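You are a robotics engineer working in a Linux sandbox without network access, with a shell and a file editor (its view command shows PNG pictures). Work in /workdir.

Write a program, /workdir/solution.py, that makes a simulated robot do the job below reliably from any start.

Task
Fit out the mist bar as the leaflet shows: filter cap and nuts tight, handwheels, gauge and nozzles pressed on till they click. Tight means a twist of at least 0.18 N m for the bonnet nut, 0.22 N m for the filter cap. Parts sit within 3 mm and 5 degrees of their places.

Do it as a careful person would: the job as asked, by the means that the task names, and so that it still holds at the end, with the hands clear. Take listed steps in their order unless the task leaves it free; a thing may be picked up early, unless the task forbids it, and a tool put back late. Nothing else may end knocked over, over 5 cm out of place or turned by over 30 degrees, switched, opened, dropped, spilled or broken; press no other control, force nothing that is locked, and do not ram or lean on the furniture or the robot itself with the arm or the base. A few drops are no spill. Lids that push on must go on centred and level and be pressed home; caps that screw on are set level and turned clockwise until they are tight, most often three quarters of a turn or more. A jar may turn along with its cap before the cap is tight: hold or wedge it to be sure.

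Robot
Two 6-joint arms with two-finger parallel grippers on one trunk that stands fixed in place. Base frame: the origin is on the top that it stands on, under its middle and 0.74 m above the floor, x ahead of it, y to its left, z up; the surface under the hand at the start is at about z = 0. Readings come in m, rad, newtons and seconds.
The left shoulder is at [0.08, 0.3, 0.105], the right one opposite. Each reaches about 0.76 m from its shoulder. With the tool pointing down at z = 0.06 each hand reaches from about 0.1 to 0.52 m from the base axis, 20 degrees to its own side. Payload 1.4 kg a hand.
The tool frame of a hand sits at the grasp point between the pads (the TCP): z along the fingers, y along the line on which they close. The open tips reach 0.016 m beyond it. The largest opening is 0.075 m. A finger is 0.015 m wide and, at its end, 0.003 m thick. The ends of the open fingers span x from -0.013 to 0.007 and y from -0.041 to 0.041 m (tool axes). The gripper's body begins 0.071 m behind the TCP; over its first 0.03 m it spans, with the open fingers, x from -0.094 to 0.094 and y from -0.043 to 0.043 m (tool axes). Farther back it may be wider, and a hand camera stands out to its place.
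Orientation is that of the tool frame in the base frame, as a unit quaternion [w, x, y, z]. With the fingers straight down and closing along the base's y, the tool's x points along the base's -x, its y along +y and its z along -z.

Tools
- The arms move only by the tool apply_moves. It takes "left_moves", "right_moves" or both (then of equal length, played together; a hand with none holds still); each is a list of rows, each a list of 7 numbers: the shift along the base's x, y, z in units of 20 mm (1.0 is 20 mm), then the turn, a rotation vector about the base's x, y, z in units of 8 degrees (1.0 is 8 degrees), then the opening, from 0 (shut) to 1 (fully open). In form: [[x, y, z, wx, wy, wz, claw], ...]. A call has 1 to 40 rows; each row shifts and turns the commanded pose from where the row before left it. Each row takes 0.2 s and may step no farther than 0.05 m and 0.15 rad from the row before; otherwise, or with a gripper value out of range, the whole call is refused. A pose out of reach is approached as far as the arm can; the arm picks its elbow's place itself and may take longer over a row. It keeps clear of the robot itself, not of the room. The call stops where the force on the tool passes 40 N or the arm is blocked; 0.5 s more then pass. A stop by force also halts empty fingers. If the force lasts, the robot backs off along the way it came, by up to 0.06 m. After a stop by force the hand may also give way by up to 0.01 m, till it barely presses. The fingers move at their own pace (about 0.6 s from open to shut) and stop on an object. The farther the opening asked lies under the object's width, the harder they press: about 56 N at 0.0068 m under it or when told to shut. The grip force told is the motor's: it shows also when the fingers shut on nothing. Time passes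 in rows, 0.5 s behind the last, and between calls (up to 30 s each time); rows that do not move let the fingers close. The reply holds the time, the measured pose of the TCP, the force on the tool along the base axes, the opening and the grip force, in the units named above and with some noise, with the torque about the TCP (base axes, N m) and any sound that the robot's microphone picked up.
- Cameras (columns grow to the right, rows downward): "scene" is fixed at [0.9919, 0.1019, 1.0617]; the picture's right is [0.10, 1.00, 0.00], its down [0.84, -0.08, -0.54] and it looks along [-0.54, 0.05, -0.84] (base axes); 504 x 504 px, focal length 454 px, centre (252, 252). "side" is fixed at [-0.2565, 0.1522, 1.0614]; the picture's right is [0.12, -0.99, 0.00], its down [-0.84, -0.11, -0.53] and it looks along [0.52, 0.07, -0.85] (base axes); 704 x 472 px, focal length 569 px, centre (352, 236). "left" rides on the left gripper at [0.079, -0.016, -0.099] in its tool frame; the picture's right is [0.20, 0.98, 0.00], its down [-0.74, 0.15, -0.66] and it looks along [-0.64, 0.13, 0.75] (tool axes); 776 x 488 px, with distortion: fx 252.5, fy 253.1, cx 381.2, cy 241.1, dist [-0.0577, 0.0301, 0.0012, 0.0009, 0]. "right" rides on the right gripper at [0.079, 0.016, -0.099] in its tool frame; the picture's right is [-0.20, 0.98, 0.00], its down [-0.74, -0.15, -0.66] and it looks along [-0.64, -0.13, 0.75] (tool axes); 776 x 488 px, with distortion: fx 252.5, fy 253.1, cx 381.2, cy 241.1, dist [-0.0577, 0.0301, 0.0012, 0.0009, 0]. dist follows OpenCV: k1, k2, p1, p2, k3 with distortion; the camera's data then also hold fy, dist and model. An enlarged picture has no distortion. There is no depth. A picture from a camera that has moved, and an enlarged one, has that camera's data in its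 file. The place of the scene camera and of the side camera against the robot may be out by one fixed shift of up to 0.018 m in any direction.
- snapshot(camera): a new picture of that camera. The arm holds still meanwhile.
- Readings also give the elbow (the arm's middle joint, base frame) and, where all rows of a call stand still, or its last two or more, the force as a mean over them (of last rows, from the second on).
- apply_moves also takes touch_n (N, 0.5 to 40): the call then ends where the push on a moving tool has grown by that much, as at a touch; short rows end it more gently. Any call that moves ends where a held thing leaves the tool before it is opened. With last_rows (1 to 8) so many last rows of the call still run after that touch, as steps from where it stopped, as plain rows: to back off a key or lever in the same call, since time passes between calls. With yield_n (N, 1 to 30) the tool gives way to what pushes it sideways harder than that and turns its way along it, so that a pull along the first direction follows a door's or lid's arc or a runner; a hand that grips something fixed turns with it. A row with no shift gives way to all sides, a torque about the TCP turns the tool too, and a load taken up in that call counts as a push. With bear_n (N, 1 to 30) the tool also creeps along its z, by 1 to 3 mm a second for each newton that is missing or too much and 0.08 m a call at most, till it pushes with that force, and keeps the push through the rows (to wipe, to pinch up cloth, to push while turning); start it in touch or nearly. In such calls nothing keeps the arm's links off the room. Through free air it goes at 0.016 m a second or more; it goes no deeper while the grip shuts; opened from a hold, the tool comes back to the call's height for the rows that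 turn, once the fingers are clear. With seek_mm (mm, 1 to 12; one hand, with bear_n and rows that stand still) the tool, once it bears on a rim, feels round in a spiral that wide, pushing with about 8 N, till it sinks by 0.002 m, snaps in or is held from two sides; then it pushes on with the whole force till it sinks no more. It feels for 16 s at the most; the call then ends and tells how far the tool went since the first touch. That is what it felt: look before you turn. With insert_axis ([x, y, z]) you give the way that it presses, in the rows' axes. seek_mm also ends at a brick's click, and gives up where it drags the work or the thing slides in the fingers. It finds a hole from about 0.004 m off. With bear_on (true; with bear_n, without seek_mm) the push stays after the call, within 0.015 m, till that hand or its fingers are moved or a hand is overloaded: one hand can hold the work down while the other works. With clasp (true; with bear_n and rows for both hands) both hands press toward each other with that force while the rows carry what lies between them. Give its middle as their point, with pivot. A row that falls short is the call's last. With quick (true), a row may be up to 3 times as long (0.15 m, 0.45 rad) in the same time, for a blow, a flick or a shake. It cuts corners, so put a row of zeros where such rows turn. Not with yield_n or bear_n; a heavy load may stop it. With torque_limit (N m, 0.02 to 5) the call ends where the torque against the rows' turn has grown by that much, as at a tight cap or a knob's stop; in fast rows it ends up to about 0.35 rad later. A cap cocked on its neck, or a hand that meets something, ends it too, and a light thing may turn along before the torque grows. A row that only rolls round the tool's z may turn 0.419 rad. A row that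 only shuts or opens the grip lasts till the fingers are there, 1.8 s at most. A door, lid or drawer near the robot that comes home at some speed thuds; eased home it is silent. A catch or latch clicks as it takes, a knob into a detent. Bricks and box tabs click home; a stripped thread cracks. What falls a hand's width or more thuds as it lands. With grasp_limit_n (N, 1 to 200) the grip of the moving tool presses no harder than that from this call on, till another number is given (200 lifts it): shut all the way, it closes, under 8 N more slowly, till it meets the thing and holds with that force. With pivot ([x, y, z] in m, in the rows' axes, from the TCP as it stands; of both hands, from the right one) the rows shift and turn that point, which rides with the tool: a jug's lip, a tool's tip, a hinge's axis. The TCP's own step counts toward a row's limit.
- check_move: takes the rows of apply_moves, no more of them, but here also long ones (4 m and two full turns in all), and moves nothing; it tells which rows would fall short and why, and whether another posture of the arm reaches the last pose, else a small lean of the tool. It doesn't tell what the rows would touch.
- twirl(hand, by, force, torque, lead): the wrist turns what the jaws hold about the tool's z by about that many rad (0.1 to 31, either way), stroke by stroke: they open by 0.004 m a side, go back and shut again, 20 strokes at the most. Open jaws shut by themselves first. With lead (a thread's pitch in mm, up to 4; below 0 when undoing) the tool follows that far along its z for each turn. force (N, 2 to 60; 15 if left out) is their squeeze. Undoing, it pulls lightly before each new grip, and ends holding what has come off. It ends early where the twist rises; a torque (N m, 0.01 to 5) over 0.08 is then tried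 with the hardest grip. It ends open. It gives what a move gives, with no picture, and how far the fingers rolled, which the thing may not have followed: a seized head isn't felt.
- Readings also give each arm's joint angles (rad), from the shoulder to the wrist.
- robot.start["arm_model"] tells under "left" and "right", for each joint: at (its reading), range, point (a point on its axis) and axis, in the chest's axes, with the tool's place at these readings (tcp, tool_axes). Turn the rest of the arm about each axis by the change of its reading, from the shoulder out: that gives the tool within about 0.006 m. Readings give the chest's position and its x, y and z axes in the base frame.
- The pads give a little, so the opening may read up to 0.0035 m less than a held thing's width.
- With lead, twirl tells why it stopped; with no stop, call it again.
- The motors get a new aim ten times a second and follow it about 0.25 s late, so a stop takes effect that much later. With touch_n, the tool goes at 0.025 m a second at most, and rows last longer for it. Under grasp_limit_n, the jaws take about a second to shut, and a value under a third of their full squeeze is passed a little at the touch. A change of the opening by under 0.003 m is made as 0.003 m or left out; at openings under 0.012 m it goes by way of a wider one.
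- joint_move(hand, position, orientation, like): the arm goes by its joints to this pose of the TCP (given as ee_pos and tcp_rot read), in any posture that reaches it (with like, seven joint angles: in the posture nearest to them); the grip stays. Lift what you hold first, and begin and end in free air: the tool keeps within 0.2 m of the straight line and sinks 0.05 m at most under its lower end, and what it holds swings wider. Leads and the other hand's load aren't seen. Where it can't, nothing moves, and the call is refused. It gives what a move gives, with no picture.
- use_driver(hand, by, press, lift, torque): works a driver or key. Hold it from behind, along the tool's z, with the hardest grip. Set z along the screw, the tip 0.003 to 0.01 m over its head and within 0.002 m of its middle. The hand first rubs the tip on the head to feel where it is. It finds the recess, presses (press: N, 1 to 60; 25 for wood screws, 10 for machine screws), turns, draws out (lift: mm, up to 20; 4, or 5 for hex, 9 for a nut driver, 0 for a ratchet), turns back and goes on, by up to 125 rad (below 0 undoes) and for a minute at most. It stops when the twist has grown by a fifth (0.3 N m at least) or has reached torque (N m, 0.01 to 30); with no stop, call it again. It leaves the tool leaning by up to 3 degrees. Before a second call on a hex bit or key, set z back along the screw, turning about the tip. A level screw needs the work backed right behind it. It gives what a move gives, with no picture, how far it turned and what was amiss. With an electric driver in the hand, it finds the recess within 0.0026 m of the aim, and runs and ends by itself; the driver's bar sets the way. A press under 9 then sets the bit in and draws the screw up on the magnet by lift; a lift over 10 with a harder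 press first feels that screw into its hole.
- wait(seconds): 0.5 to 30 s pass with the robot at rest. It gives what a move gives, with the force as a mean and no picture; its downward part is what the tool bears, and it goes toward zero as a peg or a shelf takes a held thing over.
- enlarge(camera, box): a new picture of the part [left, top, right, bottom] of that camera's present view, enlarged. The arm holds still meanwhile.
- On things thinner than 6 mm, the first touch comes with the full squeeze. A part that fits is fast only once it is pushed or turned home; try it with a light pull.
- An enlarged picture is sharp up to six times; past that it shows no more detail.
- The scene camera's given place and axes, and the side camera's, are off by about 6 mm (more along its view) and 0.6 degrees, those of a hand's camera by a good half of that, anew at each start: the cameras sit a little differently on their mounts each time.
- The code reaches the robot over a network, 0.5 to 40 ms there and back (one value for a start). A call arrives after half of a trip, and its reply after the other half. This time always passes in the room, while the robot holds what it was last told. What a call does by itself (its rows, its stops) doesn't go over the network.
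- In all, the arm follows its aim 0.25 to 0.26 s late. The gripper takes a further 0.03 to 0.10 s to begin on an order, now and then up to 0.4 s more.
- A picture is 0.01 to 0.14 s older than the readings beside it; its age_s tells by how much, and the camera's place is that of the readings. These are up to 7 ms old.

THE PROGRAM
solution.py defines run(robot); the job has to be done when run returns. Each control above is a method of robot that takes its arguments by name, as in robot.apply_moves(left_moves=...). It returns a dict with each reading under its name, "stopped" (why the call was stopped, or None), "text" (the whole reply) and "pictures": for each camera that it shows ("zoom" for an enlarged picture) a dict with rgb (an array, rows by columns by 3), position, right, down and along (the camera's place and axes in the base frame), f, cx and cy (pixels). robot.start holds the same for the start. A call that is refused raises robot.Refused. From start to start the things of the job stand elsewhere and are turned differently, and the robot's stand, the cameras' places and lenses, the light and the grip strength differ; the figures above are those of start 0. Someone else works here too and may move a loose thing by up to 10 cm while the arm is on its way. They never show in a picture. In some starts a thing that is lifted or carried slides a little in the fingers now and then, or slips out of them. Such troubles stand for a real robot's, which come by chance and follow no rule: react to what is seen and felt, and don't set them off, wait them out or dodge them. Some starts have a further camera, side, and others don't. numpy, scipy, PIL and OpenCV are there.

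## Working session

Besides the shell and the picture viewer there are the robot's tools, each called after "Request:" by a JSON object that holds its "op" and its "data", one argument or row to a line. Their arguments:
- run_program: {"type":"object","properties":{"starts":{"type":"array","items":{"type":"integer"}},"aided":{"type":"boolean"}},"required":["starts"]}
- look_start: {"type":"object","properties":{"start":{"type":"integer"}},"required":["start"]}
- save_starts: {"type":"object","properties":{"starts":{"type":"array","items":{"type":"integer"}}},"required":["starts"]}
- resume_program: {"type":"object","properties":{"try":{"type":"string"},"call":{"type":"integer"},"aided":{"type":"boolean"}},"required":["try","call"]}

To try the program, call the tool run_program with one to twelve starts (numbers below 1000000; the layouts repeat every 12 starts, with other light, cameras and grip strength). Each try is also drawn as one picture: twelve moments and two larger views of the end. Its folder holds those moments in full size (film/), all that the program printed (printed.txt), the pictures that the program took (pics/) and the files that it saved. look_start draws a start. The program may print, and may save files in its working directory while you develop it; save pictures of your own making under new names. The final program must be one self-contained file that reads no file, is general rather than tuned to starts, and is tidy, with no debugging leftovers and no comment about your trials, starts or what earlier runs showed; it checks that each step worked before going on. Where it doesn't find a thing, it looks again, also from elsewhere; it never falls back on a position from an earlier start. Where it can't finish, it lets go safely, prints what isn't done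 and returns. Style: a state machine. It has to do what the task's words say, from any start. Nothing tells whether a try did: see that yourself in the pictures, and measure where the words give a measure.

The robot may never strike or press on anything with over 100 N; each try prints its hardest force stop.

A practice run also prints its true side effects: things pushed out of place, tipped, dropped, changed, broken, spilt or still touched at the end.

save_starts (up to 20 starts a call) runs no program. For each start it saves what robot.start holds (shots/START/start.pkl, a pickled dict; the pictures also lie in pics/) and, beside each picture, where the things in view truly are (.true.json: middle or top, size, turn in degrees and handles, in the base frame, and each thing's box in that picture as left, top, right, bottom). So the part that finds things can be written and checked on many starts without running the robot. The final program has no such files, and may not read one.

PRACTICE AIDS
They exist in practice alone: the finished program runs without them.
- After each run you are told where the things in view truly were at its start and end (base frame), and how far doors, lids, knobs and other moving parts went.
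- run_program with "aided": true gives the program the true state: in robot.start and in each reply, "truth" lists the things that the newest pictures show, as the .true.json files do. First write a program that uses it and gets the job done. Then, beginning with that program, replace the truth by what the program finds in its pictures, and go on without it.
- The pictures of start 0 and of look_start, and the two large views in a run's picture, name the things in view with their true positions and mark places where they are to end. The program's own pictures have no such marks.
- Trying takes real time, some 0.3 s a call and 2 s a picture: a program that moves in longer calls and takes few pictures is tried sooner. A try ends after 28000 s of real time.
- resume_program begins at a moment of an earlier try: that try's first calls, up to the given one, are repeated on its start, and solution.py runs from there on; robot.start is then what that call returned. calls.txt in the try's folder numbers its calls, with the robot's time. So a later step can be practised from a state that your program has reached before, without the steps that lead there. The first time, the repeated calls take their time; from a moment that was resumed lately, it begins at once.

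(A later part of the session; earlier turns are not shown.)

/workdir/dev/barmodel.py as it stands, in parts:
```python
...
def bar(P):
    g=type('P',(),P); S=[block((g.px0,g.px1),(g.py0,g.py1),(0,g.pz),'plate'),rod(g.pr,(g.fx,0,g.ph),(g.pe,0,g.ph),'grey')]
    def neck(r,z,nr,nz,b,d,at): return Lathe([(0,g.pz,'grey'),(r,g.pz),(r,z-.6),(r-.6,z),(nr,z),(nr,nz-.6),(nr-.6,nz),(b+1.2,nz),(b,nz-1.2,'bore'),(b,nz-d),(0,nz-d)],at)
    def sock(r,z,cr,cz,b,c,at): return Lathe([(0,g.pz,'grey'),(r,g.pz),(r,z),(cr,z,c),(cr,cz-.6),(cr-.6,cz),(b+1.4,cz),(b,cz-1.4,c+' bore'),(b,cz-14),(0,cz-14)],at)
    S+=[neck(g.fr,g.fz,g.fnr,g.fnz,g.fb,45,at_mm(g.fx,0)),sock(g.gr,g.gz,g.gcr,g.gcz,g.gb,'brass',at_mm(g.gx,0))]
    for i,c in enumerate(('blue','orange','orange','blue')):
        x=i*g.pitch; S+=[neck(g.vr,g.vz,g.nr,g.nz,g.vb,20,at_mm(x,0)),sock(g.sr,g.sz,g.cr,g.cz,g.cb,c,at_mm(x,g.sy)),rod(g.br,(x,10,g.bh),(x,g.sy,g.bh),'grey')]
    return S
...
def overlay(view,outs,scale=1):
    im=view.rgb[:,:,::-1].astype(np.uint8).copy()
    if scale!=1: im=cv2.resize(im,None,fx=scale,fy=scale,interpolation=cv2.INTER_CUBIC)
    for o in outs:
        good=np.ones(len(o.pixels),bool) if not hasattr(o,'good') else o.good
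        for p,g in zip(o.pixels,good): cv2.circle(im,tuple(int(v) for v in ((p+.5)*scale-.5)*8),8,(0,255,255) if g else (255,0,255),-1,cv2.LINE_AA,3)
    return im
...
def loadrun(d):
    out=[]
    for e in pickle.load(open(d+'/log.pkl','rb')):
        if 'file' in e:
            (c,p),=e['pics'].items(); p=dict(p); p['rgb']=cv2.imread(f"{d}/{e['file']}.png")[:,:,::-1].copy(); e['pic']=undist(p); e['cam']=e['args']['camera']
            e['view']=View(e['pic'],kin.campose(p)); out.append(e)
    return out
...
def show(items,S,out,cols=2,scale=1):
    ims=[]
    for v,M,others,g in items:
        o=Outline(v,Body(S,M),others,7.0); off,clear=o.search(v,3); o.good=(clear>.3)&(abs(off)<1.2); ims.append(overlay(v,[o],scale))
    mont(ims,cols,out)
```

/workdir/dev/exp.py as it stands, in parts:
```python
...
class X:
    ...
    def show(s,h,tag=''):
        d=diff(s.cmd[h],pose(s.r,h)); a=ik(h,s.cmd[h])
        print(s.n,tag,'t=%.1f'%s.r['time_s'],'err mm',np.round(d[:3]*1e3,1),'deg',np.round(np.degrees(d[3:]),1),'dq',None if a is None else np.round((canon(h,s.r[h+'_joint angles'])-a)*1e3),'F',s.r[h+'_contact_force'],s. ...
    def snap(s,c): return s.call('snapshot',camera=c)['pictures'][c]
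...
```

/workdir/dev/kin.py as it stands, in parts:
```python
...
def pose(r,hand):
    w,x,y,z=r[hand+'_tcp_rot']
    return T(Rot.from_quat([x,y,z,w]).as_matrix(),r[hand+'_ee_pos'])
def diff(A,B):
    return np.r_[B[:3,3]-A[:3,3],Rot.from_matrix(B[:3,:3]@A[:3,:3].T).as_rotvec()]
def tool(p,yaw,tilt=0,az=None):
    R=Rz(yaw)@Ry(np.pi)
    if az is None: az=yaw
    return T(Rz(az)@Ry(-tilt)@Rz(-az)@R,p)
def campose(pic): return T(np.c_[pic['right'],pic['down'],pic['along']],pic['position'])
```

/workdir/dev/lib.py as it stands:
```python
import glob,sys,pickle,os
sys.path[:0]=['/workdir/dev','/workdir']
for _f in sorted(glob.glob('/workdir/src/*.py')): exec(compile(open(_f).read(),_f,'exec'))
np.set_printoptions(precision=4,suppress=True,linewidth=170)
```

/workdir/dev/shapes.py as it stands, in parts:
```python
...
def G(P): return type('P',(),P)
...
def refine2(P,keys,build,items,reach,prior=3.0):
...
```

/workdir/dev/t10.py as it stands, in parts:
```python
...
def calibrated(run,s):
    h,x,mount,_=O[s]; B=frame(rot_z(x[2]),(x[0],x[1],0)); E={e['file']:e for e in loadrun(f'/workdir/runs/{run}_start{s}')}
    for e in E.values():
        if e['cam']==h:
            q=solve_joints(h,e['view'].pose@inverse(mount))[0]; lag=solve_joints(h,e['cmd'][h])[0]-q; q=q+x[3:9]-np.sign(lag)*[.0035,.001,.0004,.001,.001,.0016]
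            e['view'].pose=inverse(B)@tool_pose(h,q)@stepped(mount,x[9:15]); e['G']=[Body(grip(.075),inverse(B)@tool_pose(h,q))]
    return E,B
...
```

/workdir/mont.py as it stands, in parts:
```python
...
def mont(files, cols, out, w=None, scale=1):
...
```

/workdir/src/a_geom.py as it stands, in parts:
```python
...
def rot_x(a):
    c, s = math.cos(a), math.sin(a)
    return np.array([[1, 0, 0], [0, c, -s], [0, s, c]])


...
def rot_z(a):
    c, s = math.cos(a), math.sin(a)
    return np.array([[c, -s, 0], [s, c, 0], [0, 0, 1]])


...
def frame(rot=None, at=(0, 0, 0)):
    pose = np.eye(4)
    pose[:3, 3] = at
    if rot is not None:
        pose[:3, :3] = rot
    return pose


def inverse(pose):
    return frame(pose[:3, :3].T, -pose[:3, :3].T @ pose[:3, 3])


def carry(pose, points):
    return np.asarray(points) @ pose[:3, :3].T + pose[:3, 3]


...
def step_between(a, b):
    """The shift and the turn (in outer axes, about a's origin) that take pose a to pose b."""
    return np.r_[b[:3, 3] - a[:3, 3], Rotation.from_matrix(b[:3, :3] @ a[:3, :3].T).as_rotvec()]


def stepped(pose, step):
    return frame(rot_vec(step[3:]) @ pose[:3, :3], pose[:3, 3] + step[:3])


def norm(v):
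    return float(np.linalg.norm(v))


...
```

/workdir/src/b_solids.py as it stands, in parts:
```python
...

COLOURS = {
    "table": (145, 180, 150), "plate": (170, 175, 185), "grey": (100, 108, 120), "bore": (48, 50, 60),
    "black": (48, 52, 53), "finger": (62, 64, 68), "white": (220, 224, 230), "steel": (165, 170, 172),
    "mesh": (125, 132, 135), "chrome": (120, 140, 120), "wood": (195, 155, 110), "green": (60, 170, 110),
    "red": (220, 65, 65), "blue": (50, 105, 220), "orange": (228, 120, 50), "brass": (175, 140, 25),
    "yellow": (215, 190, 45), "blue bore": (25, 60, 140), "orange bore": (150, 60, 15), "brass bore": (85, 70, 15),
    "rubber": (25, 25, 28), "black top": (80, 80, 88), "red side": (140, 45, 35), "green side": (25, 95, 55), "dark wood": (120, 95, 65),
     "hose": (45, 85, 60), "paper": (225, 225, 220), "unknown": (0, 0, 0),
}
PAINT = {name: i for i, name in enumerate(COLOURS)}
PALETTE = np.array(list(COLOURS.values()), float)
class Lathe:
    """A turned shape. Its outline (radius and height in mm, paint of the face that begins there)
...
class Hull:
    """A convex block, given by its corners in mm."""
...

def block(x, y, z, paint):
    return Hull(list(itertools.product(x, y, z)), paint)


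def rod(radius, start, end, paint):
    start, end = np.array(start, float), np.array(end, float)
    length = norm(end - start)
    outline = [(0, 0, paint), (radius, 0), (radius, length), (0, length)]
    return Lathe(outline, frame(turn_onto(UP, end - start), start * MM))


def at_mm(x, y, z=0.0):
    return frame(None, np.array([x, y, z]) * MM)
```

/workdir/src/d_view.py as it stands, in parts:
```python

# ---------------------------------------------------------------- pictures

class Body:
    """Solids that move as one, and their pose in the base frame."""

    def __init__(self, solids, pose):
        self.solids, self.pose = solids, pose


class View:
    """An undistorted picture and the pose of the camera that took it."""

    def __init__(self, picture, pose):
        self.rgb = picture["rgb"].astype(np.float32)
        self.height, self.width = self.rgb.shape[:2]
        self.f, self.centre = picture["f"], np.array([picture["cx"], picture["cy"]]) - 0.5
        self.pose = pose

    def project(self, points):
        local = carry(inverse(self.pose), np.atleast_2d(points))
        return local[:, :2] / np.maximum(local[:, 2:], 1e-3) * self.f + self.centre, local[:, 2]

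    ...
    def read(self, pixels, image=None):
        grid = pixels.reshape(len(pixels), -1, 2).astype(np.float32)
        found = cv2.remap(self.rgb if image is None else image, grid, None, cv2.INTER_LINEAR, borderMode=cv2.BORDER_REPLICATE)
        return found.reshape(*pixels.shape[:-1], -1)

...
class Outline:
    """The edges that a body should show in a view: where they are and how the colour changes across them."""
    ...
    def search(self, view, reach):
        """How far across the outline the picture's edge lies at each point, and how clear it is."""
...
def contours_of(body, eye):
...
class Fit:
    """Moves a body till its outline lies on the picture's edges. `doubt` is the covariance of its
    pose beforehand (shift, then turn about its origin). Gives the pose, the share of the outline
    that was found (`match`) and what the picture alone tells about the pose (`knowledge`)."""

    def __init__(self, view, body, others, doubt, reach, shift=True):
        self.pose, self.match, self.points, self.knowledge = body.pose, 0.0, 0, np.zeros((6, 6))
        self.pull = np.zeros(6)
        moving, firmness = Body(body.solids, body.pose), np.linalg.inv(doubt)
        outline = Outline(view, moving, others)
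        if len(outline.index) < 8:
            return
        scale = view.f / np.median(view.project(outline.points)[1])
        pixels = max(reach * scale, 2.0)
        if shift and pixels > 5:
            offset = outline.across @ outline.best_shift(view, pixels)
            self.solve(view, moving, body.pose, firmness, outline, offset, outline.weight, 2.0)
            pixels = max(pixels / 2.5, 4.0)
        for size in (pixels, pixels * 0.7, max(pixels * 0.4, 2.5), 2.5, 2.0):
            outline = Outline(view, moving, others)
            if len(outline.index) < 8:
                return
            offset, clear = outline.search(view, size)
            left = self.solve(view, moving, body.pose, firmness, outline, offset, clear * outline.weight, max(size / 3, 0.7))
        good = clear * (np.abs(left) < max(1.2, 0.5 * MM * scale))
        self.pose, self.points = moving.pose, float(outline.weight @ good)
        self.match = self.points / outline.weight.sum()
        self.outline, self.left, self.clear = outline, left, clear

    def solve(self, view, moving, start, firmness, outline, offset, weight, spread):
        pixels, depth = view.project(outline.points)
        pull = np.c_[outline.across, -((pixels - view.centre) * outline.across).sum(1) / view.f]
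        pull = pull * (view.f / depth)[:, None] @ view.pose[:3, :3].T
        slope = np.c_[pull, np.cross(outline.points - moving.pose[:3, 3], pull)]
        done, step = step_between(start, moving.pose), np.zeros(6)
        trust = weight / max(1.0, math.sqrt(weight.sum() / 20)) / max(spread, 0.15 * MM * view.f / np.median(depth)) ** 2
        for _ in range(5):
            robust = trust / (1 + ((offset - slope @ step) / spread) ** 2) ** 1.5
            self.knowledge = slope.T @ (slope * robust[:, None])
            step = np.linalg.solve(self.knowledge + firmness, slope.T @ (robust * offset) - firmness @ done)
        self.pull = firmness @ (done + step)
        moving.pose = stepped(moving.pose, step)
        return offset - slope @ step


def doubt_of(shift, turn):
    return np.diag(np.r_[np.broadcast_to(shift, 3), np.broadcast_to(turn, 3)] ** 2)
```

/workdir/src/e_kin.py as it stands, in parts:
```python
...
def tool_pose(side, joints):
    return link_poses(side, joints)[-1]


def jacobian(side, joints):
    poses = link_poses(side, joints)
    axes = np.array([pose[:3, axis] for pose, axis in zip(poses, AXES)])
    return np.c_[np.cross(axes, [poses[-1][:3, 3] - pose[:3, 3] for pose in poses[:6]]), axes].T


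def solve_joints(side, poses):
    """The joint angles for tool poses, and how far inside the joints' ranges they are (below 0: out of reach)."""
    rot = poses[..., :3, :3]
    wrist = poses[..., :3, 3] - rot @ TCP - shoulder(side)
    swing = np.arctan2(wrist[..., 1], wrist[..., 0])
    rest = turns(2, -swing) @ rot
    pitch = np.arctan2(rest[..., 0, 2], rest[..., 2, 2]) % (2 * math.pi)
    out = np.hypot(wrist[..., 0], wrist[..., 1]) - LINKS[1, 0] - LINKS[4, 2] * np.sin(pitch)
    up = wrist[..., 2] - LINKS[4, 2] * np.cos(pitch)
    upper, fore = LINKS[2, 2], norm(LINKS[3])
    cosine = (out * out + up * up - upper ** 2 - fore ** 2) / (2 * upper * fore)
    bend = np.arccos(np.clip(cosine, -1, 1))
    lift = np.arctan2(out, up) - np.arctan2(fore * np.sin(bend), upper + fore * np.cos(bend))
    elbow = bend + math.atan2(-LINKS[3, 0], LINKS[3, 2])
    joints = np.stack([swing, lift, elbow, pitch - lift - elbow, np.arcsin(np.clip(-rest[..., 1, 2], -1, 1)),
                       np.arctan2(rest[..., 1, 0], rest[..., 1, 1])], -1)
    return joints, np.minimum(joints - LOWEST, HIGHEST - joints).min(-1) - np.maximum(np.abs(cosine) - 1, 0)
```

View /workdir/v/m.png

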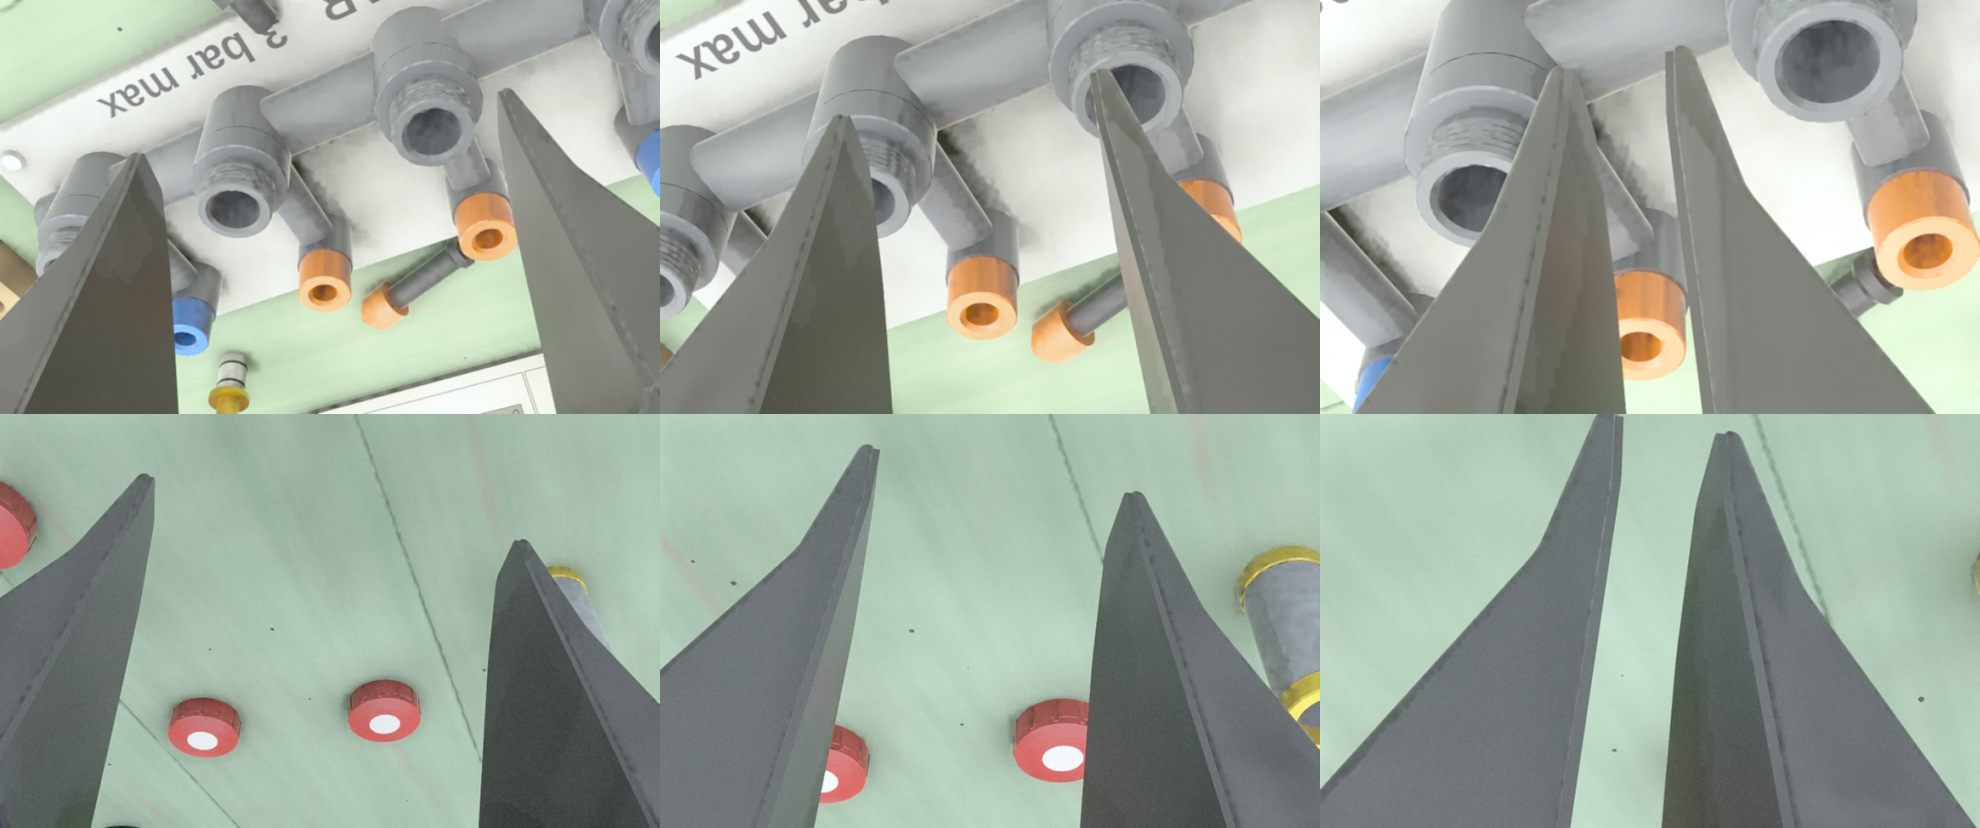

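```bash
cd /workdir/dev && cat > t13.py <<'E'
from shapes import *
O=pickle.load(open('id8.pkl','rb'))
def fingers(gap):
    def f(P):
        g=G(P); S=[]; cuts=[(g.z0,g.a0,g.b0,g.t0),(g.z1,g.a1,g.b1,g.t1),(-56,g.a2,g.b2,g.t2)]
        for s in (1,-1):
            for k in (0,1): S.append(Hull([(x,s*(gap*500+g.y+y),z) for z,a,b,t in cuts[k:k+2] for x in (a,b) for y in (0,t)],'finger'))
        return S
    return f
P=dict(z0=16,a0=7,b0=-8,t0=3,z1=-7,a1=8.5,b1=-28,t1=6,a2=9,b2=-70,t2=29,y=0); items=[]
for s in (0,3,8):
    E={e['file']:e for e in loadrun(f'/workdir/runs/008_start{s}')}; hm,x,mount,_=O[s]
    for h in SIDES:
        for op in (1,.5,.15):
            e=E[f'fin_{h}_{op}']; v=e['view']; v.pose=inverse(kin.pose(e['r'],h))@v.pose; gap=e['r'][h+'_finger_gap']; doubt=doubt_of(.004,.006)
            if h==hm: v.pose=stepped(mount,x[9:15]); doubt=doubt_of([.0005,.002,.0005],[.003,.002,.006])
            v.pose=frame(None,(0,0,.5))@v.pose; M=frame(None,(0,0,.5)); v.cast0=v.cast
            def cast(p,b,v=v):
                r,pa,o=v.cast0(p,b); return r,np.where(o<0,PAINT['table'],pa),o
            v.cast=cast; f=Fit(v,Body(fingers(gap)(P),M),[],doubt_of(.004,.006),.008); items.append(([v,f.pose,[],M,doubt],gap,(s,h,op)))
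import shapes
def build_for(P): return fingers(build_for.gap)(P)
# one shape, many gaps: shift each picture's model by its gap through a per-view builder
def refine3(P,keys,reach):
    nk=len(keys); n=nk+6*len(items); H0=np.zeros((n,n)); g0=np.zeros(n); H0[:nk,:nk]=np.eye(nk)/2**2; A=[];b=[];W=[]
    for i,((v,M,_,M0,doubt),gap,_) in enumerate(items):
        gi=nk+6*i; F=np.linalg.inv(doubt); H0[gi:gi+6,gi:gi+6]=F; g0[gi:gi+6]=-F@step_between(M0,M); S0=fingers(gap)(P); o=Outline(v,Body(S0,M),[],4.0)
        sc=v.f/np.median(v.project(o.points)[1]); off,clear=o.search(v,max(2,reach*MM*sc)); J=np.zeros((len(off),n))
        for k in range(nk):
            S1=fingers(gap)({**P,keys[k]:P[keys[k]]+.01})
            for a,c in zip(S0,S1): c.edges=a.edges
            dp=contours_of(Body(S1,M),v.pose[:3,3])[0][o.index]-o.points; J[:,k]=((v.project(o.points+dp)[0]-o.pixels)*o.across).sum(1)/0.01
        for k in range(6):
            s=np.zeros(6); s[k]=1e-5; J[:,gi+k]=((v.project(carry(stepped(M,s)@inverse(M),o.points))[0]-o.pixels)*o.across).sum(1)/1e-5
        A.append(J);b.append(off);W.append(clear*o.weight*.1)
    A=np.concatenate(A);b=np.concatenate(b);W=np.concatenate(W); x=np.zeros(n)
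    for sp in (6,4,3,2,1.5,1,1):
        w=W/(1+((b-A@x)/sp)**2)**1.5; H=A.T@(A*w[:,None])+H0; x=np.linalg.solve(H,A.T@(w*b)+g0)
    for k,d in zip(keys,x): P[k]=round(float(P[k]+d),2)
    for i,it in enumerate(items): it[0][1]=stepped(it[0][1],x[nk+6*i:][:6])
    r=b-A@x; print('in %.2f med %.2f'%((W*(abs(r)<1)).sum()/len(W)/.1,np.median(abs(r[W>.05]))))
for reach in (4,3,2,2,1.5,1,.7,.5): refine3(P,list(P),reach)
print(P)
for it,gap,tag in items: print(tag,gap,(step_between(it[3],it[1])*[1e3,1e3,1e3,57.3,57.3,57.3]).round(2))
show([it[:4] for it,g,t in items[:6]],None,None) if 0 else None
ims=[]
for (v,M,*_),gap,t in items[:3]+items[9:12]:
    o=Outline(v,Body(fingers(gap)(P),M),[],9.0); off,clear=o.search(v,3); o.good=(clear>.3)&(abs(off)<1.2); ims.append(overlay(v,[o]))
mont(ims,3,'/workdir/v/m.png',scale=.7)
E
rm -f ../v/m.png; python t13.py
```

```text
in 0.47 med 0.62
in 0.51 med 0.48
in 0.52 med 0.41
in 0.52 med 0.40
in 0.52 med 0.37
in 0.52 med 0.35
in 0.52 med 0.33
in 0.53 med 0.29
{'z0': 15.08, 'a0': 5.35, 'b0': -7.01, 't0': 2.73, 'z1': -12.59, 'a1': 5.67, 'b1': -27.63, 't1': 7.53, 'a2': 5.95, 'b2': -58.56, 't2': 25.58, 'y': 0.16}
(0, 'left', 1) 0.075 [ 0.2  -0.49 -0.4   0.08 -0.   -0.24]
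(0, 'left', 0.5) 0.0379 [ 0.18 -0.57 -0.44 -0.03  0.01 -0.31]
(0, 'left', 0.15) 0.0109 [ 0.13 -0.61 -0.33 -0.08  0.01 -0.47]
(0, 'right', 1) 0.075 [-5.24 -0.86  2.6  -0.09  0.28 -0.15]
(0, 'right', 0.5) 0.0379 [-4.83 -0.59  2.03 -0.07  0.33 -0.02]
(0, 'right', 0.15) 0.0109 [-4.18 -0.45  1.28 -0.12  0.28 -0.15]
(3, 'left', 1) 0.075 [-1.49 -1.25 -3.33  0.07 -0.07  0.07]
(3, 'left', 0.5) 0.038 [-1.8  -1.17 -2.8  -0.1  -0.08 -0.04]
(3, 'left', 0.15) 0.011 [-2.63 -0.97 -1.83 -0.04  0.08  0.12]
(3, 'right', 1) 0.075 [ 0.04 -0.07  0.34 -0.02 -0.   -0.12]
(3, 'right', 0.5) 0.038 [ 0.   -0.07  0.32  0.01 -0.04  0.01]
(3, 'right', 0.15) 0.011 [ 0.03  0.04  0.16  0.01 -0.03  0.06]
(8, 'left', 1) 0.075 [-3.82 -1.09  0.03  0.1   0.01  0.07]
(8, 'left', 0.5) 0.038 [-4.12 -1.34  0.29  0.12  0.04 -0.11]
(8, 'left', 0.15) 0.0111 [ 0.56 -0.43 -1.01 -0.45  0.06 -0.03]
(8, 'right', 1) 0.075 [ 0.05  0.16  0.14 -0.04 -0.02  0.01]
(8, 'right', 0.5) 0.038 [-0.05  0.19  0.12  0.03  0.    0.07]
(8, 'right', 0.15) 0.0111 [-0.14  0.31  0.13 -0.01 -0.04  0.14]
```

View /workdir/v/m.png

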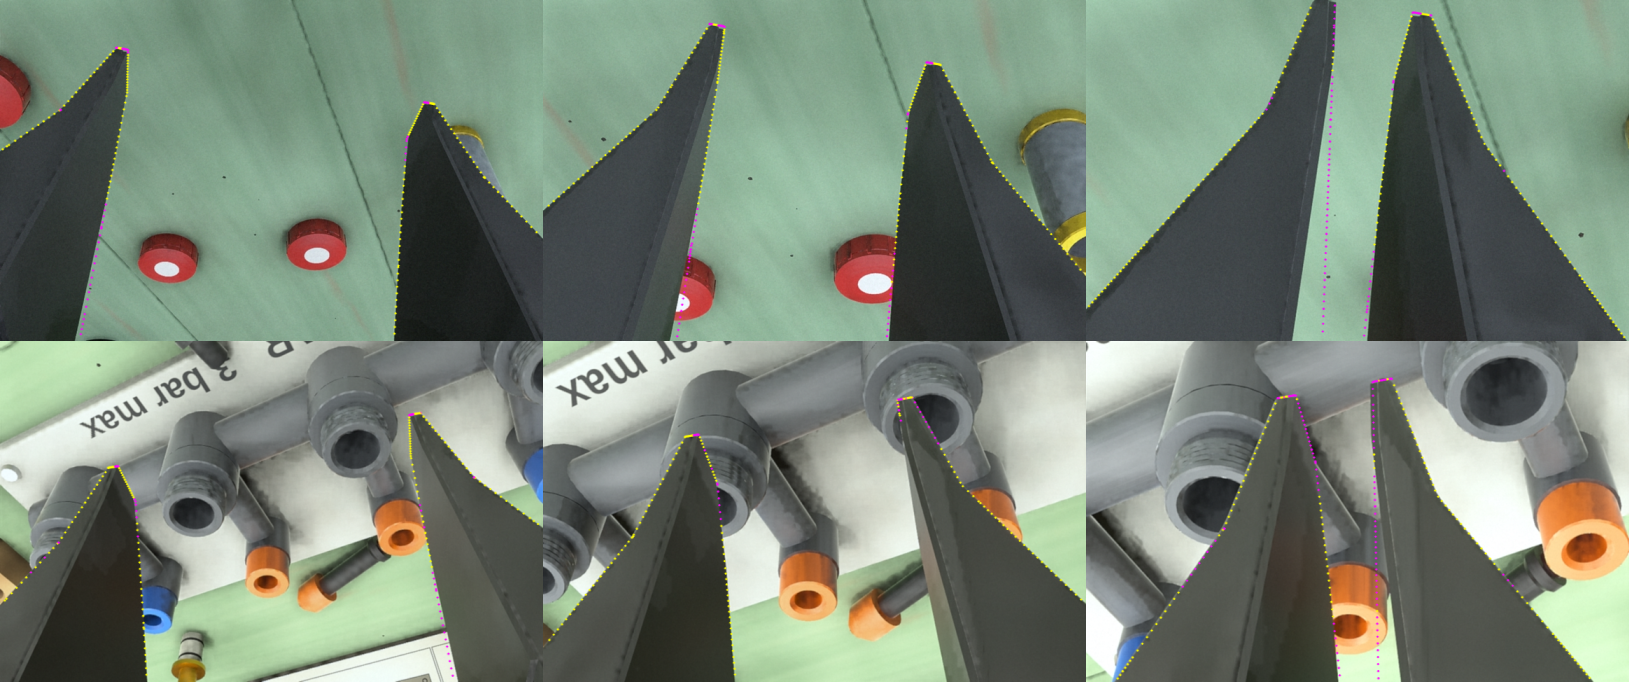

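```bash
cd /workdir/dev && python - <<'E'
s=open('t13.py').read()
s=s.replace("cuts=[(g.z0,g.a0,g.b0,g.t0),(g.z1,g.a1,g.b1,g.t1),(-56,g.a2,g.b2,g.t2)]","cuts=[(g.z0,g.a0,g.b0,g.t0,g.y),(g.z1,g.a1,g.b1,g.t1,g.y1),(-56,g.a2,g.b2,g.t2,g.y2)]")
s=s.replace("s*(gap*500+g.y+y),z) for z,a,b,t in cuts[k:k+2] for x in (a,b) for y in (0,t)]","s*(gap*500+y),z) for z,a,b,t,y0 in cuts[k:k+2] for x in (a,b) for y in (y0,t)]")
s=s.replace("P=dict(z0=16,a0=7,b0=-8,t0=3,z1=-7,a1=8.5,b1=-28,t1=6,a2=9,b2=-70,t2=29,y=0)","P=dict(z0=15.1,a0=5.4,b0=-7,t0=2.9,z1=-12.6,a1=5.7,b1=-27.6,t1=7.7,a2=6,b2=-60,t2=25.7,y=0,y1=.8,y2=2.5)").replace("(4,3,2,2,1.5,1,.7,.5)","(2,1.5,1,.7,.5,.5)")
open('t13.py','w').write(s)
E
python t13.py | tail -20
cat > t14.py <<'E'
from shapes import *
R={k:calibrated(*k) for k in (('008',0),('008',3),('008',8),('009',3))}
P,_=pickle.load(open('bar2.pkl','rb')); P['fnr']=20.6; items=[]
for k,(E,B) in R.items():
    for f,e in list(E.items())[6::4]:
        if f[0]=='b': items.append([e['view'],Fit(e['view'],Body(bar(P),np.eye(4)),e['G'],doubt_of(.002,.004),.002).pose,e['G'],np.eye(4),doubt_of(.001,.003)])
for reach in (1.5,1,.7): r=refine2(P,list(P),bar,items,reach)
print(len(items),r[0],{k:round(v,1) for k,v in P.items()}); S=bar(P)
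E,B=R['009',3]; V=[]
for k in range(5):
    e=E[f'sv_right_{k}']; f=Fit(e['view'],Body(S,np.eye(4)),e['G'],doubt_of(.003,.005),.004); T=inverse(f.pose); e['view'].pose=T@e['view'].pose; V.append((e['view'],[Body(e['G'][0].solids,T@e['G'][0].pose),Body(S,np.eye(4))]))
def leaf(P): g=G(P); return [Hull([(x,y+d*.87,z-d*.5) for x in (-g.w,g.w) for y,z in ((0,g.z0),(g.y1,g.z1)) for d in (0,3)],'paper')]
def box(P): g=G(P); return [block((-g.l,g.l),(-g.w,g.w),(0,g.h),'wood')]
for build,P,M in ((leaf,dict(w=208,z0=10,y1=150,z1=265),at_mm(40,203)),(box,dict(l=96,w=56,h=22),at_mm(381,63)),(box,dict(l=74,w=30,h=20),at_mm(-295,81))):
    for reach in (12,8,5,3,2):
        items=[[v,M,o,M,doubt_of([.0012,.0012,.0005],[.002,.002,.003])] for v,o in V]; r=refine2(P,list(P),build,items,reach,10); M=stepped(M,np.mean([step_between(M,it[1]) for it in items],0)*[1,1,0,0,0,1]*1.5)
    print(r,P,M[:3,3],math.atan2(M[1,0],M[0,0])/DEG)
E
python t14.py
```

```text
in 0.61 med 0.29
{'z0': 14.24, 'a0': 5.61, 'b0': -6.5, 't0': 2.9, 'z1': -12.59, 'a1': 5.71, 'b1': -29.62, 't1': 7.67, 'a2': 6.1, 'b2': -66.87, 't2': 25.6, 'y': -0.1, 'y1': 0.69, 'y2': 3.5}
(0, 'left', 1) 0.075 [ 0.16 -0.52 -0.39  0.07 -0.01 -0.3 ]
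(0, 'left', 0.5) 0.0379 [ 0.22 -0.62 -0.53 -0.    0.01 -0.32]
(0, 'left', 0.15) 0.0109 [ 0.21 -0.69 -0.43 -0.09  0.03 -0.65]
(0, 'right', 1) 0.075 [-5.28 -0.82  2.64 -0.08  0.29 -0.08]
(0, 'right', 0.5) 0.0379 [-4.73 -0.53  1.83 -0.13  0.31 -0.11]
(0, 'right', 0.15) 0.0109 [-3.76 -0.34  0.57 -0.12  0.16 -0.31]
(3, 'left', 1) 0.075 [-1.58 -1.31 -3.16  0.06 -0.05 -0.05]
(3, 'left', 0.5) 0.038 [-1.93 -1.19 -2.51 -0.07 -0.04 -0.12]
(3, 'left', 0.15) 0.011 [-2.94 -0.87 -1.32 -0.1   0.04  0.29]
(3, 'right', 1) 0.075 [ 0.02 -0.01  0.35 -0.02 -0.02 -0.01]
(3, 'right', 0.5) 0.038 [ 0.02 -0.03  0.28 -0.03 -0.05 -0.05]
(3, 'right', 0.15) 0.011 [ 0.07  0.06  0.19 -0.03 -0.03 -0.09]
(8, 'left', 1) 0.075 [-3.9  -1.14  0.18  0.09  0.04 -0.02]
(8, 'left', 0.5) 0.038 [-4.18 -1.34  0.48  0.13  0.07 -0.07]
(8, 'left', 0.15) 0.0111 [-4.52 -1.18  0.62  0.17 -0.03  0.05]
(8, 'right', 1) 0.075 [-0.04  0.2   0.28 -0.02 -0.    0.14]
(8, 'right', 0.5) 0.038 [-0.09  0.21  0.17  0.03  0.    0.12]
(8, 'right', 0.15) 0.0111 [-0.07  0.33  0.09 -0.01 -0.02  0.01]
35 in 0.75 med 0.21 {'pitch': 69.9, 'gx': -66.9, 'fx': -134.8, 'sy': 65.9, 'pz': 9.5, 'px0': -179.4, 'px1': 249.5, 'py0': -40.1, 'py1': 94.1, 'vr': 16.7, 'vz': 50.4, 'nr': 12.4, 'nz': 63.9, 'vb': 8.4, 'sr': 11.7, 'sz': 32.0, 'cr': 11.0, 'cz': 47.8, 'cb': 5.2, 'gr': 12.7, 'gz': 38.9, 'gcr': 10.9, 'gcz': 54.1, 'gb': 5.3, 'pr': 11.3, 'ph': 22.1, 'br': 7.3, 'bh': 20.3, 'fr': 27.7, 'fz': 64.6, 'fnr': 21.6, 'fnz': 83.9, 'fb': 16.3, 'pe': 235.0}
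('in 0.82 med 0.16', {'w': 10.0, 'z0': 10.0, 'y1': 10.0, 'z1': 10.0}) {'w': 208.17, 'z0': 6.953, 'y1': 150.098, 'z1': 264.399} [0.0375 0.2036 0.    ] 0.1242978620791161
('in 0.30 med 0.22', {'l': 2.59, 'w': 1.43, 'h': 2.87}) {'l': 88.558, 'w': 56.103, 'h': 27.226} [0.3811 0.063  0.    ] -0.005520432327011182
('in 0.27 med 0.40', {'l': 1.25, 'w': 0.66, 'h': 2.26}) {'l': 71.446, 'w': 27.641, 'h': 21.79} [-0.2954  0.0805  0.    ] 0.04511126033794147
```

```bash
cd /workdir
python - <<'E'
s=open('/workdir/src/b_solids.py').read()
a=s.index('COLOURS = {'); b=s.index('PAINT = ')
s=s[:a]+'''COLOURS = {
    "table": (145, 180, 150), "plate": (170, 175, 185), "grey": (100, 108, 120), "bore": (48, 50, 60),
    "black": (48, 52, 53), "black top": (78, 78, 86), "rubber": (25, 25, 28), "finger": (62, 64, 68),
    "white": (220, 224, 230), "paper": (225, 225, 220), "steel": (185, 185, 182), "mesh": (125, 132, 138),
    "chrome": (115, 135, 115), "wood": (205, 165, 120), "wood side": (125, 100, 65), "hose": (45, 85, 60),
    "green": (60, 170, 110), "green side": (25, 95, 55), "red": (220, 65, 65), "red side": (140, 45, 35),
    "blue": (50, 105, 220), "blue bore": (25, 60, 140), "orange": (228, 120, 50), "orange bore": (150, 60, 15),
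    "brass": (175, 135, 20), "brass bore": (85, 70, 15), "yellow": (205, 180, 45), "unknown": (0, 0, 0),
}
'''+s[b:]
open('/workdir/src/b_solids.py','w').write(s)
s=open('/workdir/src/d_view.py').read()
a=s.index('class Body:'); b=s.index('class View:')
body=s[a:b]; s=s[:a]+s[b:]
open('/workdir/src/d_view.py','w').write(s)
s=open('/workdir/src/b_solids.py').read()
s=s.replace('def block(',body+'def block(')
open('/workdir/src/b_solids.py','w').write(s)
E
cat > src/c_models.py <<'E'


# ---------------------------------------------------------------- the things of the job (sizes in mm)

class Kind:
    """A kind of part: its shape, the round stretches (radius, from, to) by which it can be gripped,
    and the tilt and height of its foot when it lies on its side."""

    def __init__(self, name, outline, holds, lying):
        self.name, self.solids = name, [Lathe(outline)]
        self.radius, self.height = self.solids[0].rz.max(0)
        self.holds = np.array(holds) * MM
        self.lying = (lying[0] * DEG, lying[1] * MM)


def nozzle(colour):
    outline = [(0, 0, "black"), (4, 0), (5, 1), (5, 14), (8, 14), (8, 18), (5.9, 20), (5.9, 59.7, colour), (10, 59.7),
               (10, 72.5), (5, 78), (2.6, 78, "brass"), (1.6, 80), (0, 80)]
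    return Kind(colour + " nozzle", outline, [(5.9, 23, 57)], (87.4, 7.3))


SCREEN = Kind("filter screen", [(0, 0, "yellow"), (15, 0), (15.4, 0.5), (15.4, 6.8), (14.6, 6.8, "mesh"), (14.6, 55.3, "yellow"),
                                (15.4, 55.3), (15.4, 61.5), (15, 62), (11.3, 62, "brass bore"), (11.3, 55, "bore"), (11.3, 20), (0, 20)],
              [(15, 8, 62)], (90, 15.4))
RING = Kind("sealing ring", [(22, 0, "green side"), (26.7, 0), (27.4, 0.7), (27.4, 5.3, "green"), (26.7, 6), (22.7, 6),
                             (22, 5.3, "green side"), (22, 0)], [(27.4, 0, 6)], (90, 27.4))
CAP = Kind("filter cap", [(22, 0, "black"), (27.2, 0), (27.2, 29), (26.7, 29), (26.7, 33.3, "black top"), (25.5, 34.8), (0, 34.8)],
           [(27.2, 0, 33)], (90, 27.2))
CARTRIDGE = Kind("cartridge", [(0, 0, "steel"), (7, 0), (8, 1), (8, 6.3, "rubber"), (8, 8.2, "steel"), (8, 18.2, "rubber"),
                               (8, 20.1, "steel"), (8, 25.6, "brass"), (11.3, 25.6), (11.3, 28.7), (5.9, 28.7), (5.9, 56.7),
                               (4.6, 58), (0, 58)], [(5.9, 32, 57)], (82.6, 7.9))
NUT = Kind("bonnet nut", [(13, 0, "black"), (18.2, 0), (18.2, 11), (17.8, 11), (17.8, 14.8, "black top"), (6.6, 15.1, "black"),
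                          (6.6, 12), (13, 12), (13, 0)], [(18.1, 0, 15)], (90, 18.1))
WHEEL = Kind("handwheel", [(6, 0, "red side"), (19, 0), (18.9, 12.4, "red"), (8, 14.7, "white"), (0, 14.7)],
             [(19, 0, 12.4)], (90, 19))
GAUGE = Kind("gauge", [(0, 0, "brass"), (3.8, 0), (4.8, 1), (4.8, 15.4), (7.9, 15.4), (7.9, 29.4, "chrome"), (20.8, 29.4),
                       (20.8, 45.3, "grey"), (18.5, 46.7, "white"), (0, 46.7)], [(20.8, 29.4, 45.3)], (90, 20.8))
BLUE, ORANGE = nozzle("blue"), nozzle("orange")

FILTER_AT, GAUGE_AT = (-135, 0), (-67, 0)
VALVES_AT = [(70 * i, 0) for i in range(4)]
NOZZLES_AT = [((70 * i, 66), kind) for i, kind in enumerate((BLUE, ORANGE, ORANGE, BLUE))]


def post(at, body, shoulder_z, neck, top, bore, depth, paint="grey"):
    inner = "bore" if paint == "grey" else paint + " bore"
    return Lathe([(0, 9.6, "grey"), (body, 9.6), (body, shoulder_z - 0.6), (body - 0.6, shoulder_z), (neck, shoulder_z + 0.01, paint),
                  (neck, top - 0.6), (neck - 0.6, top), (bore + 1.3, top), (bore, top - 1.3, inner), (bore, top - depth),
                  (0, top - depth)], at_mm(*at))


BAR = [block((-179.5, 249.5), (-40, 94), (0, 9.6), "plate"), rod(11.3, (-135, 0, 22.1), (235, 0, 22.1), "grey"),
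       post(FILTER_AT, 27.7, 64.5, 21.5, 84, 16.3, 45), post(GAUGE_AT, 12.7, 39, 11, 54, 5.3, 14, "brass"),
       *(post(at, 16.7, 50.5, 12.4, 64, 8.4, 20) for at in VALVES_AT),
       *(post(at, 11.7, 32, 11, 48, 5.3, 14, kind.name.split()[0]) for at, kind in NOZZLES_AT),
       *(rod(7.3, (x, 10, 20.3), (x, 66, 20.3), "grey") for x, _ in VALVES_AT)]
HOSE = [rod(9, a, b, "hose") for a, b in itertools.pairwise(
    [(-135, 20, 22), (-137, 65, 21), (-152, 100, 15), (-185, 155, 9), (-205, 220, 9), (-212, 340, 9)])]
LEAFLET = [Hull(list(itertools.product((-208, 208), (0, 4), (0, 298))), "paper", frame(rot_x(-30.2 * DEG), (0, 0, 7 * MM)))]
BIG_RACK = [block((-90, 90), (-56, 56), (0, 24), "wood")]
SMALL_RACK = [block((-72, 72), (-29, 29), (0, 20), "wood")]
PEG = [Lathe([(0, 20, "wood side"), (25, 20), (25, 28), (18.8, 28), (18.8, 33, "wood"), (17.8, 34), (0, 34)])]

FINGER_CUTS = ((14.2, 5.6, -6.5, -0.1, 2.9), (-12.6, 5.7, -29.6, 0.7, 7.7), (-56, 6.1, -66.9, 3.5, 25.6))
FINGERS = [[[(x, side * y, z) for z, front, back, inner, outer in FINGER_CUTS[k:k + 2] for x in (front, back) for y in (inner, outer)]
            for k in (0, 1)] for side in (1, -1)]
FINGERS = [[Hull(corners, "finger") for corners in finger] for finger in FINGERS]
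PALM = [block((-97, 10), (-70, 70), (-95, -55), "unknown")]


def hand_bodies(pose, gap):
    return [Body(FINGERS[0], pose @ frame(None, (0, gap / 2, 0))), Body(FINGERS[1], pose @ frame(None, (0, -gap / 2, 0))),
            Body(PALM, pose)]
E
cat > src/g_arm.py <<'E'


# ---------------------------------------------------------------- arms

OPEN = 0.075
STIFFNESS = np.array([80.0, 80, 80, 10, 10, 10])
FRICTION = np.array([6, 14, 14, 14, 14, 12]) * MM
PLAY = np.array([3.5, 1, 0.4, 1, 1, 1.6]) * MM


class Calibration:
    """A Kalman filter for the place of the bar, each arm's joint offsets and each hand camera's mount."""

    def __init__(self):
        self.state = np.zeros(27)
        arm = [0.01, 0.01, 0.02, 0.03, 0.03, 0.06] + [0.005] * 3 + [0.006] * 3
        self.doubt = np.diag(np.r_[0.03, 0.03, 0.1, arm, arm] ** 2)

    @staticmethod
    def span(side):
        return np.arange(12) + (3 if side == "left" else 15)

    def bar(self, state=None):
        x, y, yaw = (self.state if state is None else state)[:3]
        return frame(rot_z(yaw), (x, y, 0))

    def slopes(self, seen):
        """How a pose, given as a function of the state, moves with the state."""
        now = seen(self.state)
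        return np.array([step_between(now, seen(self.state + step)) for step in np.eye(27) * 1e-6]).T / 1e-6

    def learn(self, slopes, noise, fit):
        softening = np.linalg.inv(np.eye(6) + fit.knowledge @ noise)
        self.doubt = np.linalg.inv(np.linalg.inv(self.doubt) + slopes.T @ softening @ fit.knowledge @ slopes)
        self.doubt = (self.doubt + self.doubt.T) / 2
        self.state = self.state + self.doubt @ slopes.T @ softening @ fit.evidence


class Arm:
    """One arm. Poses and joint angles are the true ones as far as the calibration knows them; the aim that is
    sent to the motors leads them by each joint's friction and play."""

    def __init__(self, robot, side, calibration):
        self.robot, self.side, self.calibration = robot, side, calibration
        self.lens = robot.start["pictures"][side]
        self.read, self.play, self.local = None, np.zeros(6), np.zeros(6)
        self.friction = np.array([FRICTION, FRICTION])
        self.take(robot.start)
        self.aim, self.opening = self.read.copy(), OPEN
        self.mount = inverse(tool_pose(side, self.read)) @ picture_pose(self.lens)
        self.held = None

    def take(self, reply):
        """Keeps the readings of a reply."""
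        side, sign = self.side, -SIDES[self.side]
        q = reply[side + "_joint angles"]
        rough = np.array([sign * q[0], q[1], q[3], q[4], sign * (q[5] - math.pi / 2), sign * q[6]])
        read = solve_joints(side, frame(tool_pose(side, rough)[:3, :3], reply[side + "_ee_pos"]))[0]
        read = read if np.abs(read - rough).max() < 0.01 else rough
        if self.read is not None:
            self.play = np.clip(self.play - (read - self.read), -PLAY, PLAY)
        self.read, self.gap = read, reply[side + "_finger_gap"]
        self.wrench = np.r_[reply[side + "_contact_force"], reply[side + "_torque"]]
        self.reply = reply

    def bias(self):
        return self.calibration.state[self.calibration.span(self.side)[:6]] + self.local

    @property
    def joints(self):
        return self.read + self.play + self.bias()

    @property
    def pose(self):
        return tool_pose(self.side, self.joints)

    def camera_in_tool(self, state=None):
        state = self.calibration.state if state is None else state
        return stepped(self.mount, state[self.calibration.span(self.side)[6:]])

    def camera(self, reading, state=None):
        state = self.calibration.state if state is None else state
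        return tool_pose(self.side, reading + state[self.calibration.span(self.side)[:6]]) @ self.camera_in_tool(state)

    def send(self, aims, opening=None, **options):
        """Plays aims (joint angles as read) as rows. Tells whether all of them were played."""
        self.opening = self.opening if opening is None else float(np.clip(opening, 0, OPEN))
        rows, last = [], self.aim
        for aim in aims:
            span = step_between(*tool_pose(self.side, np.array([last, aim])))
            count = 1 + int(max(norm(span[:3]) / 0.042, norm(span[3:]) / 0.13, np.abs(aim - last).max() / 0.2))
            poses = tool_pose(self.side, np.linspace(last, aim, count + 1))
            rows += [np.r_[step_between(a, b) / np.repeat([0.02, 8 * DEG], 3), self.opening / OPEN].tolist()
                     for a, b in zip(poses, poses[1:])]
            last = aim
        self.aim, self.sounds = last, ""
        for first in range(0, len(rows), 40):
            reply = self.robot.apply_moves(**{self.side + "_moves": rows[first:first + 40]}, **options)
            self.take(reply)
            self.sounds += " ".join(str(value) for key, value in reply.items() if "sound" in key or "heard" in key)
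            if reply["stopped"] or "out of reach" in reply["text"]:
                self.aim = self.read - jacobian(self.side, self.read).T @ self.wrench / STIFFNESS
                return False
        return True

    def follow(self, path, pace=0.04, rest=1, load=0.0, learn=True, **options):
        """Goes through joint angles, at most `pace` metres a row, easing in and out."""
        path = np.r_[[self.joints], np.atleast_2d(path)]
        moves = np.diff(path, axis=0)
        travel = np.linalg.norm(np.diff(tool_pose(self.side, path)[:, :3, 3], axis=0), axis=1)
        along = np.r_[0, np.cumsum(np.maximum(travel, np.linalg.norm(moves * [0.3, 0.3, 0.3, 0.3, 0.3, 0.3], axis=1)) + 1e-9)]
        count = math.ceil(along[-1] / pace) + 2 * (along[-1] > pace)
        steps = np.minimum(np.minimum(np.arange(count) + 1, count - np.arange(count)), 3)
        goals = np.array([np.interp(np.cumsum(steps) / steps.sum() * along[-1], along, angles) for angles in path.T]).T
        aims, last, way, lead = [], path[0], np.zeros(6), np.zeros(6)
        before, lead = self.read, self.play * -1
        for goal in goals:
            moved = np.abs(goal - last) > 0.4 * MM
            way, last = np.where(moved, np.sign(goal - last), way), np.where(moved, goal, last)
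            lead = np.where(moved, way * (PLAY + np.where(way > 0, *self.friction)), lead)
            aims.append(goal - self.bias() + lead + load)
        played = self.send(aims + aims[-1:] * rest, **options)
        if played and learn:
            slid = (way * (self.read - before) > 1.5 * MM) & (way != 0)
            lag = np.clip(way * (self.aim - load - self.read), -0.5 * FRICTION, 3 * FRICTION)
            for row, sign in zip(self.friction, (1, -1)):
                row += np.where(slid & (way == sign), 0.7 * (lag - row), 0)
                row += np.where(~slid & (way == sign), 0.7 * np.clip(way * (path[-1] - self.joints), 0, 4 * MM), 0)
        return played

    def line_to(self, pose, about=None):
        """The joint angles along a straight line to a pose of the tool."""
        start = self.pose
        span = step_between(start, pose)
        count = 1 + int(max(norm(span[:3]) / 0.004, norm(span[3:]) / 0.04))
        return solve_joints(self.side, np.array([stepped(start, span * (i + 1) / count) for i in range(count)]))[0]

    def miss(self, pose):
        span = step_between(self.pose, pose)
        return max(norm(span[:3]), 0.06 * norm(span[3:]))

    def go(self, pose, pace=0.015, within=None, **options):
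        """Goes straight to a pose and, if asked, corrects till it is within that distance of it."""
        played = self.follow(self.line_to(pose), pace, **options)
        for _ in range(4):
            if not played or within is None or self.miss(pose) < within:
                break
            played = self.follow(self.line_to(pose), pace)
        return played

    def grip(self, opening, **options):
        """Works the fingers while the arm stands still."""
        self.send([self.aim] * 3, opening, **options)

    def look(self, points=None, margin=0.01):
        """A picture from the hand, enlarged on some points if any are given."""
        height, width = self.lens["rgb"].shape[:2]
        reading = self.read + self.play
        pose = self.camera(reading + self.local)
        low, high = np.zeros(2), np.array([width, height], float)
        if points is not None:
            local = carry(inverse(pose), np.atleast_2d(points))
            depth = np.maximum(local[:, 2:], 0.03)
            slope = np.clip(local[:, :2] / depth, -1.5, 1.5)
            square = (slope ** 2).sum(1, keepdims=True)
            k1, k2 = self.lens["dist"][:2]
            pixels = slope * (1 + k1 * square + k2 * square ** 2) * self.lens["f"] + [self.lens["cx"], self.lens["cy"]]
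            rim = margin / depth * self.lens["f"]
            first, last = (pixels - rim).min(0), (pixels + rim).max(0)
            half = high / 2 * np.clip(((last - first) / high).max(), 1 / 6, 1)
            middle = np.clip((first + last) / 2, half, high - half)
            low, high = np.maximum(middle - half, 0), np.minimum(middle + half, high)
        reply = self.robot.enlarge(camera=self.side, box=[*map(float, low), *map(float, high)])
        view = View(reply["pictures"]["zoom"], pose)
        view.arm, view.reading, view.gap = self, reading, self.gap
        return view


def picture_pose(picture):
    axes = np.c_[picture["right"], picture["down"], picture["along"]]
    return frame(Rotation.from_matrix(axes).as_matrix(), picture["position"])
E
python - <<'E'
s=open('/workdir/src/d_view.py').read()
s=s.replace("self.pull = np.zeros(6)","self.evidence = np.zeros(6)").replace("self.pull = firmness @ (done + step)","self.evidence = (self.knowledge + firmness) @ (done + step)")
s=s.replace('''that was found (`match`) and what the picture alone tells about the pose (`knowledge`)."""''','''that was found (`match`) and what the picture alone tells about the pose (`knowledge`, an
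    information matrix, and `evidence`, its product with the step from the pose beforehand)."""''')
open('/workdir/src/d_view.py','w').write(s)
E
cd dev && python -c "
from lib import *
for k in (SCREEN,RING,CAP,CARTRIDGE,NUT,WHEEL,GAUGE,BLUE): print(k.name,(np.array(k.solids[0].drums)*1e3).round(1).tolist())
print([(np.array(s.drums)*1e3).round(1).tolist() for s in BAR[1:5]])"
```

```text
filter screen [[15.4, 0.0, 62.0]]
sealing ring [[27.4, 0.0, 6.0]]
filter cap [[27.2, 0.0, 34.8]]
cartridge [[8.0, 0.0, 25.6], [11.3, 25.6, 28.7], [5.9, 28.7, 58.0]]
bonnet nut [[18.2, 0.0, 15.1]]
handwheel [[19.0, 0.0, 14.7]]
gauge [[4.8, 0.0, 15.4], [7.9, 15.4, 29.4], [20.8, 29.4, 46.7]]
blue nozzle [[5.0, 0.0, 14.0], [8.0, 14.0, 20.0], [5.9, 20.0, 59.7], [10.0, 59.7, 78.0], [2.6, 78.0, 80.0]]
[[[11.3, 0.0, 370.0]], [[27.7, 9.6, 64.5], [21.5, 64.5, 84.0]], [[12.7, 9.6, 39.0], [11.0, 39.0, 54.0]], [[16.7, 9.6, 50.5], [12.4, 50.5, 64.0]]]
```

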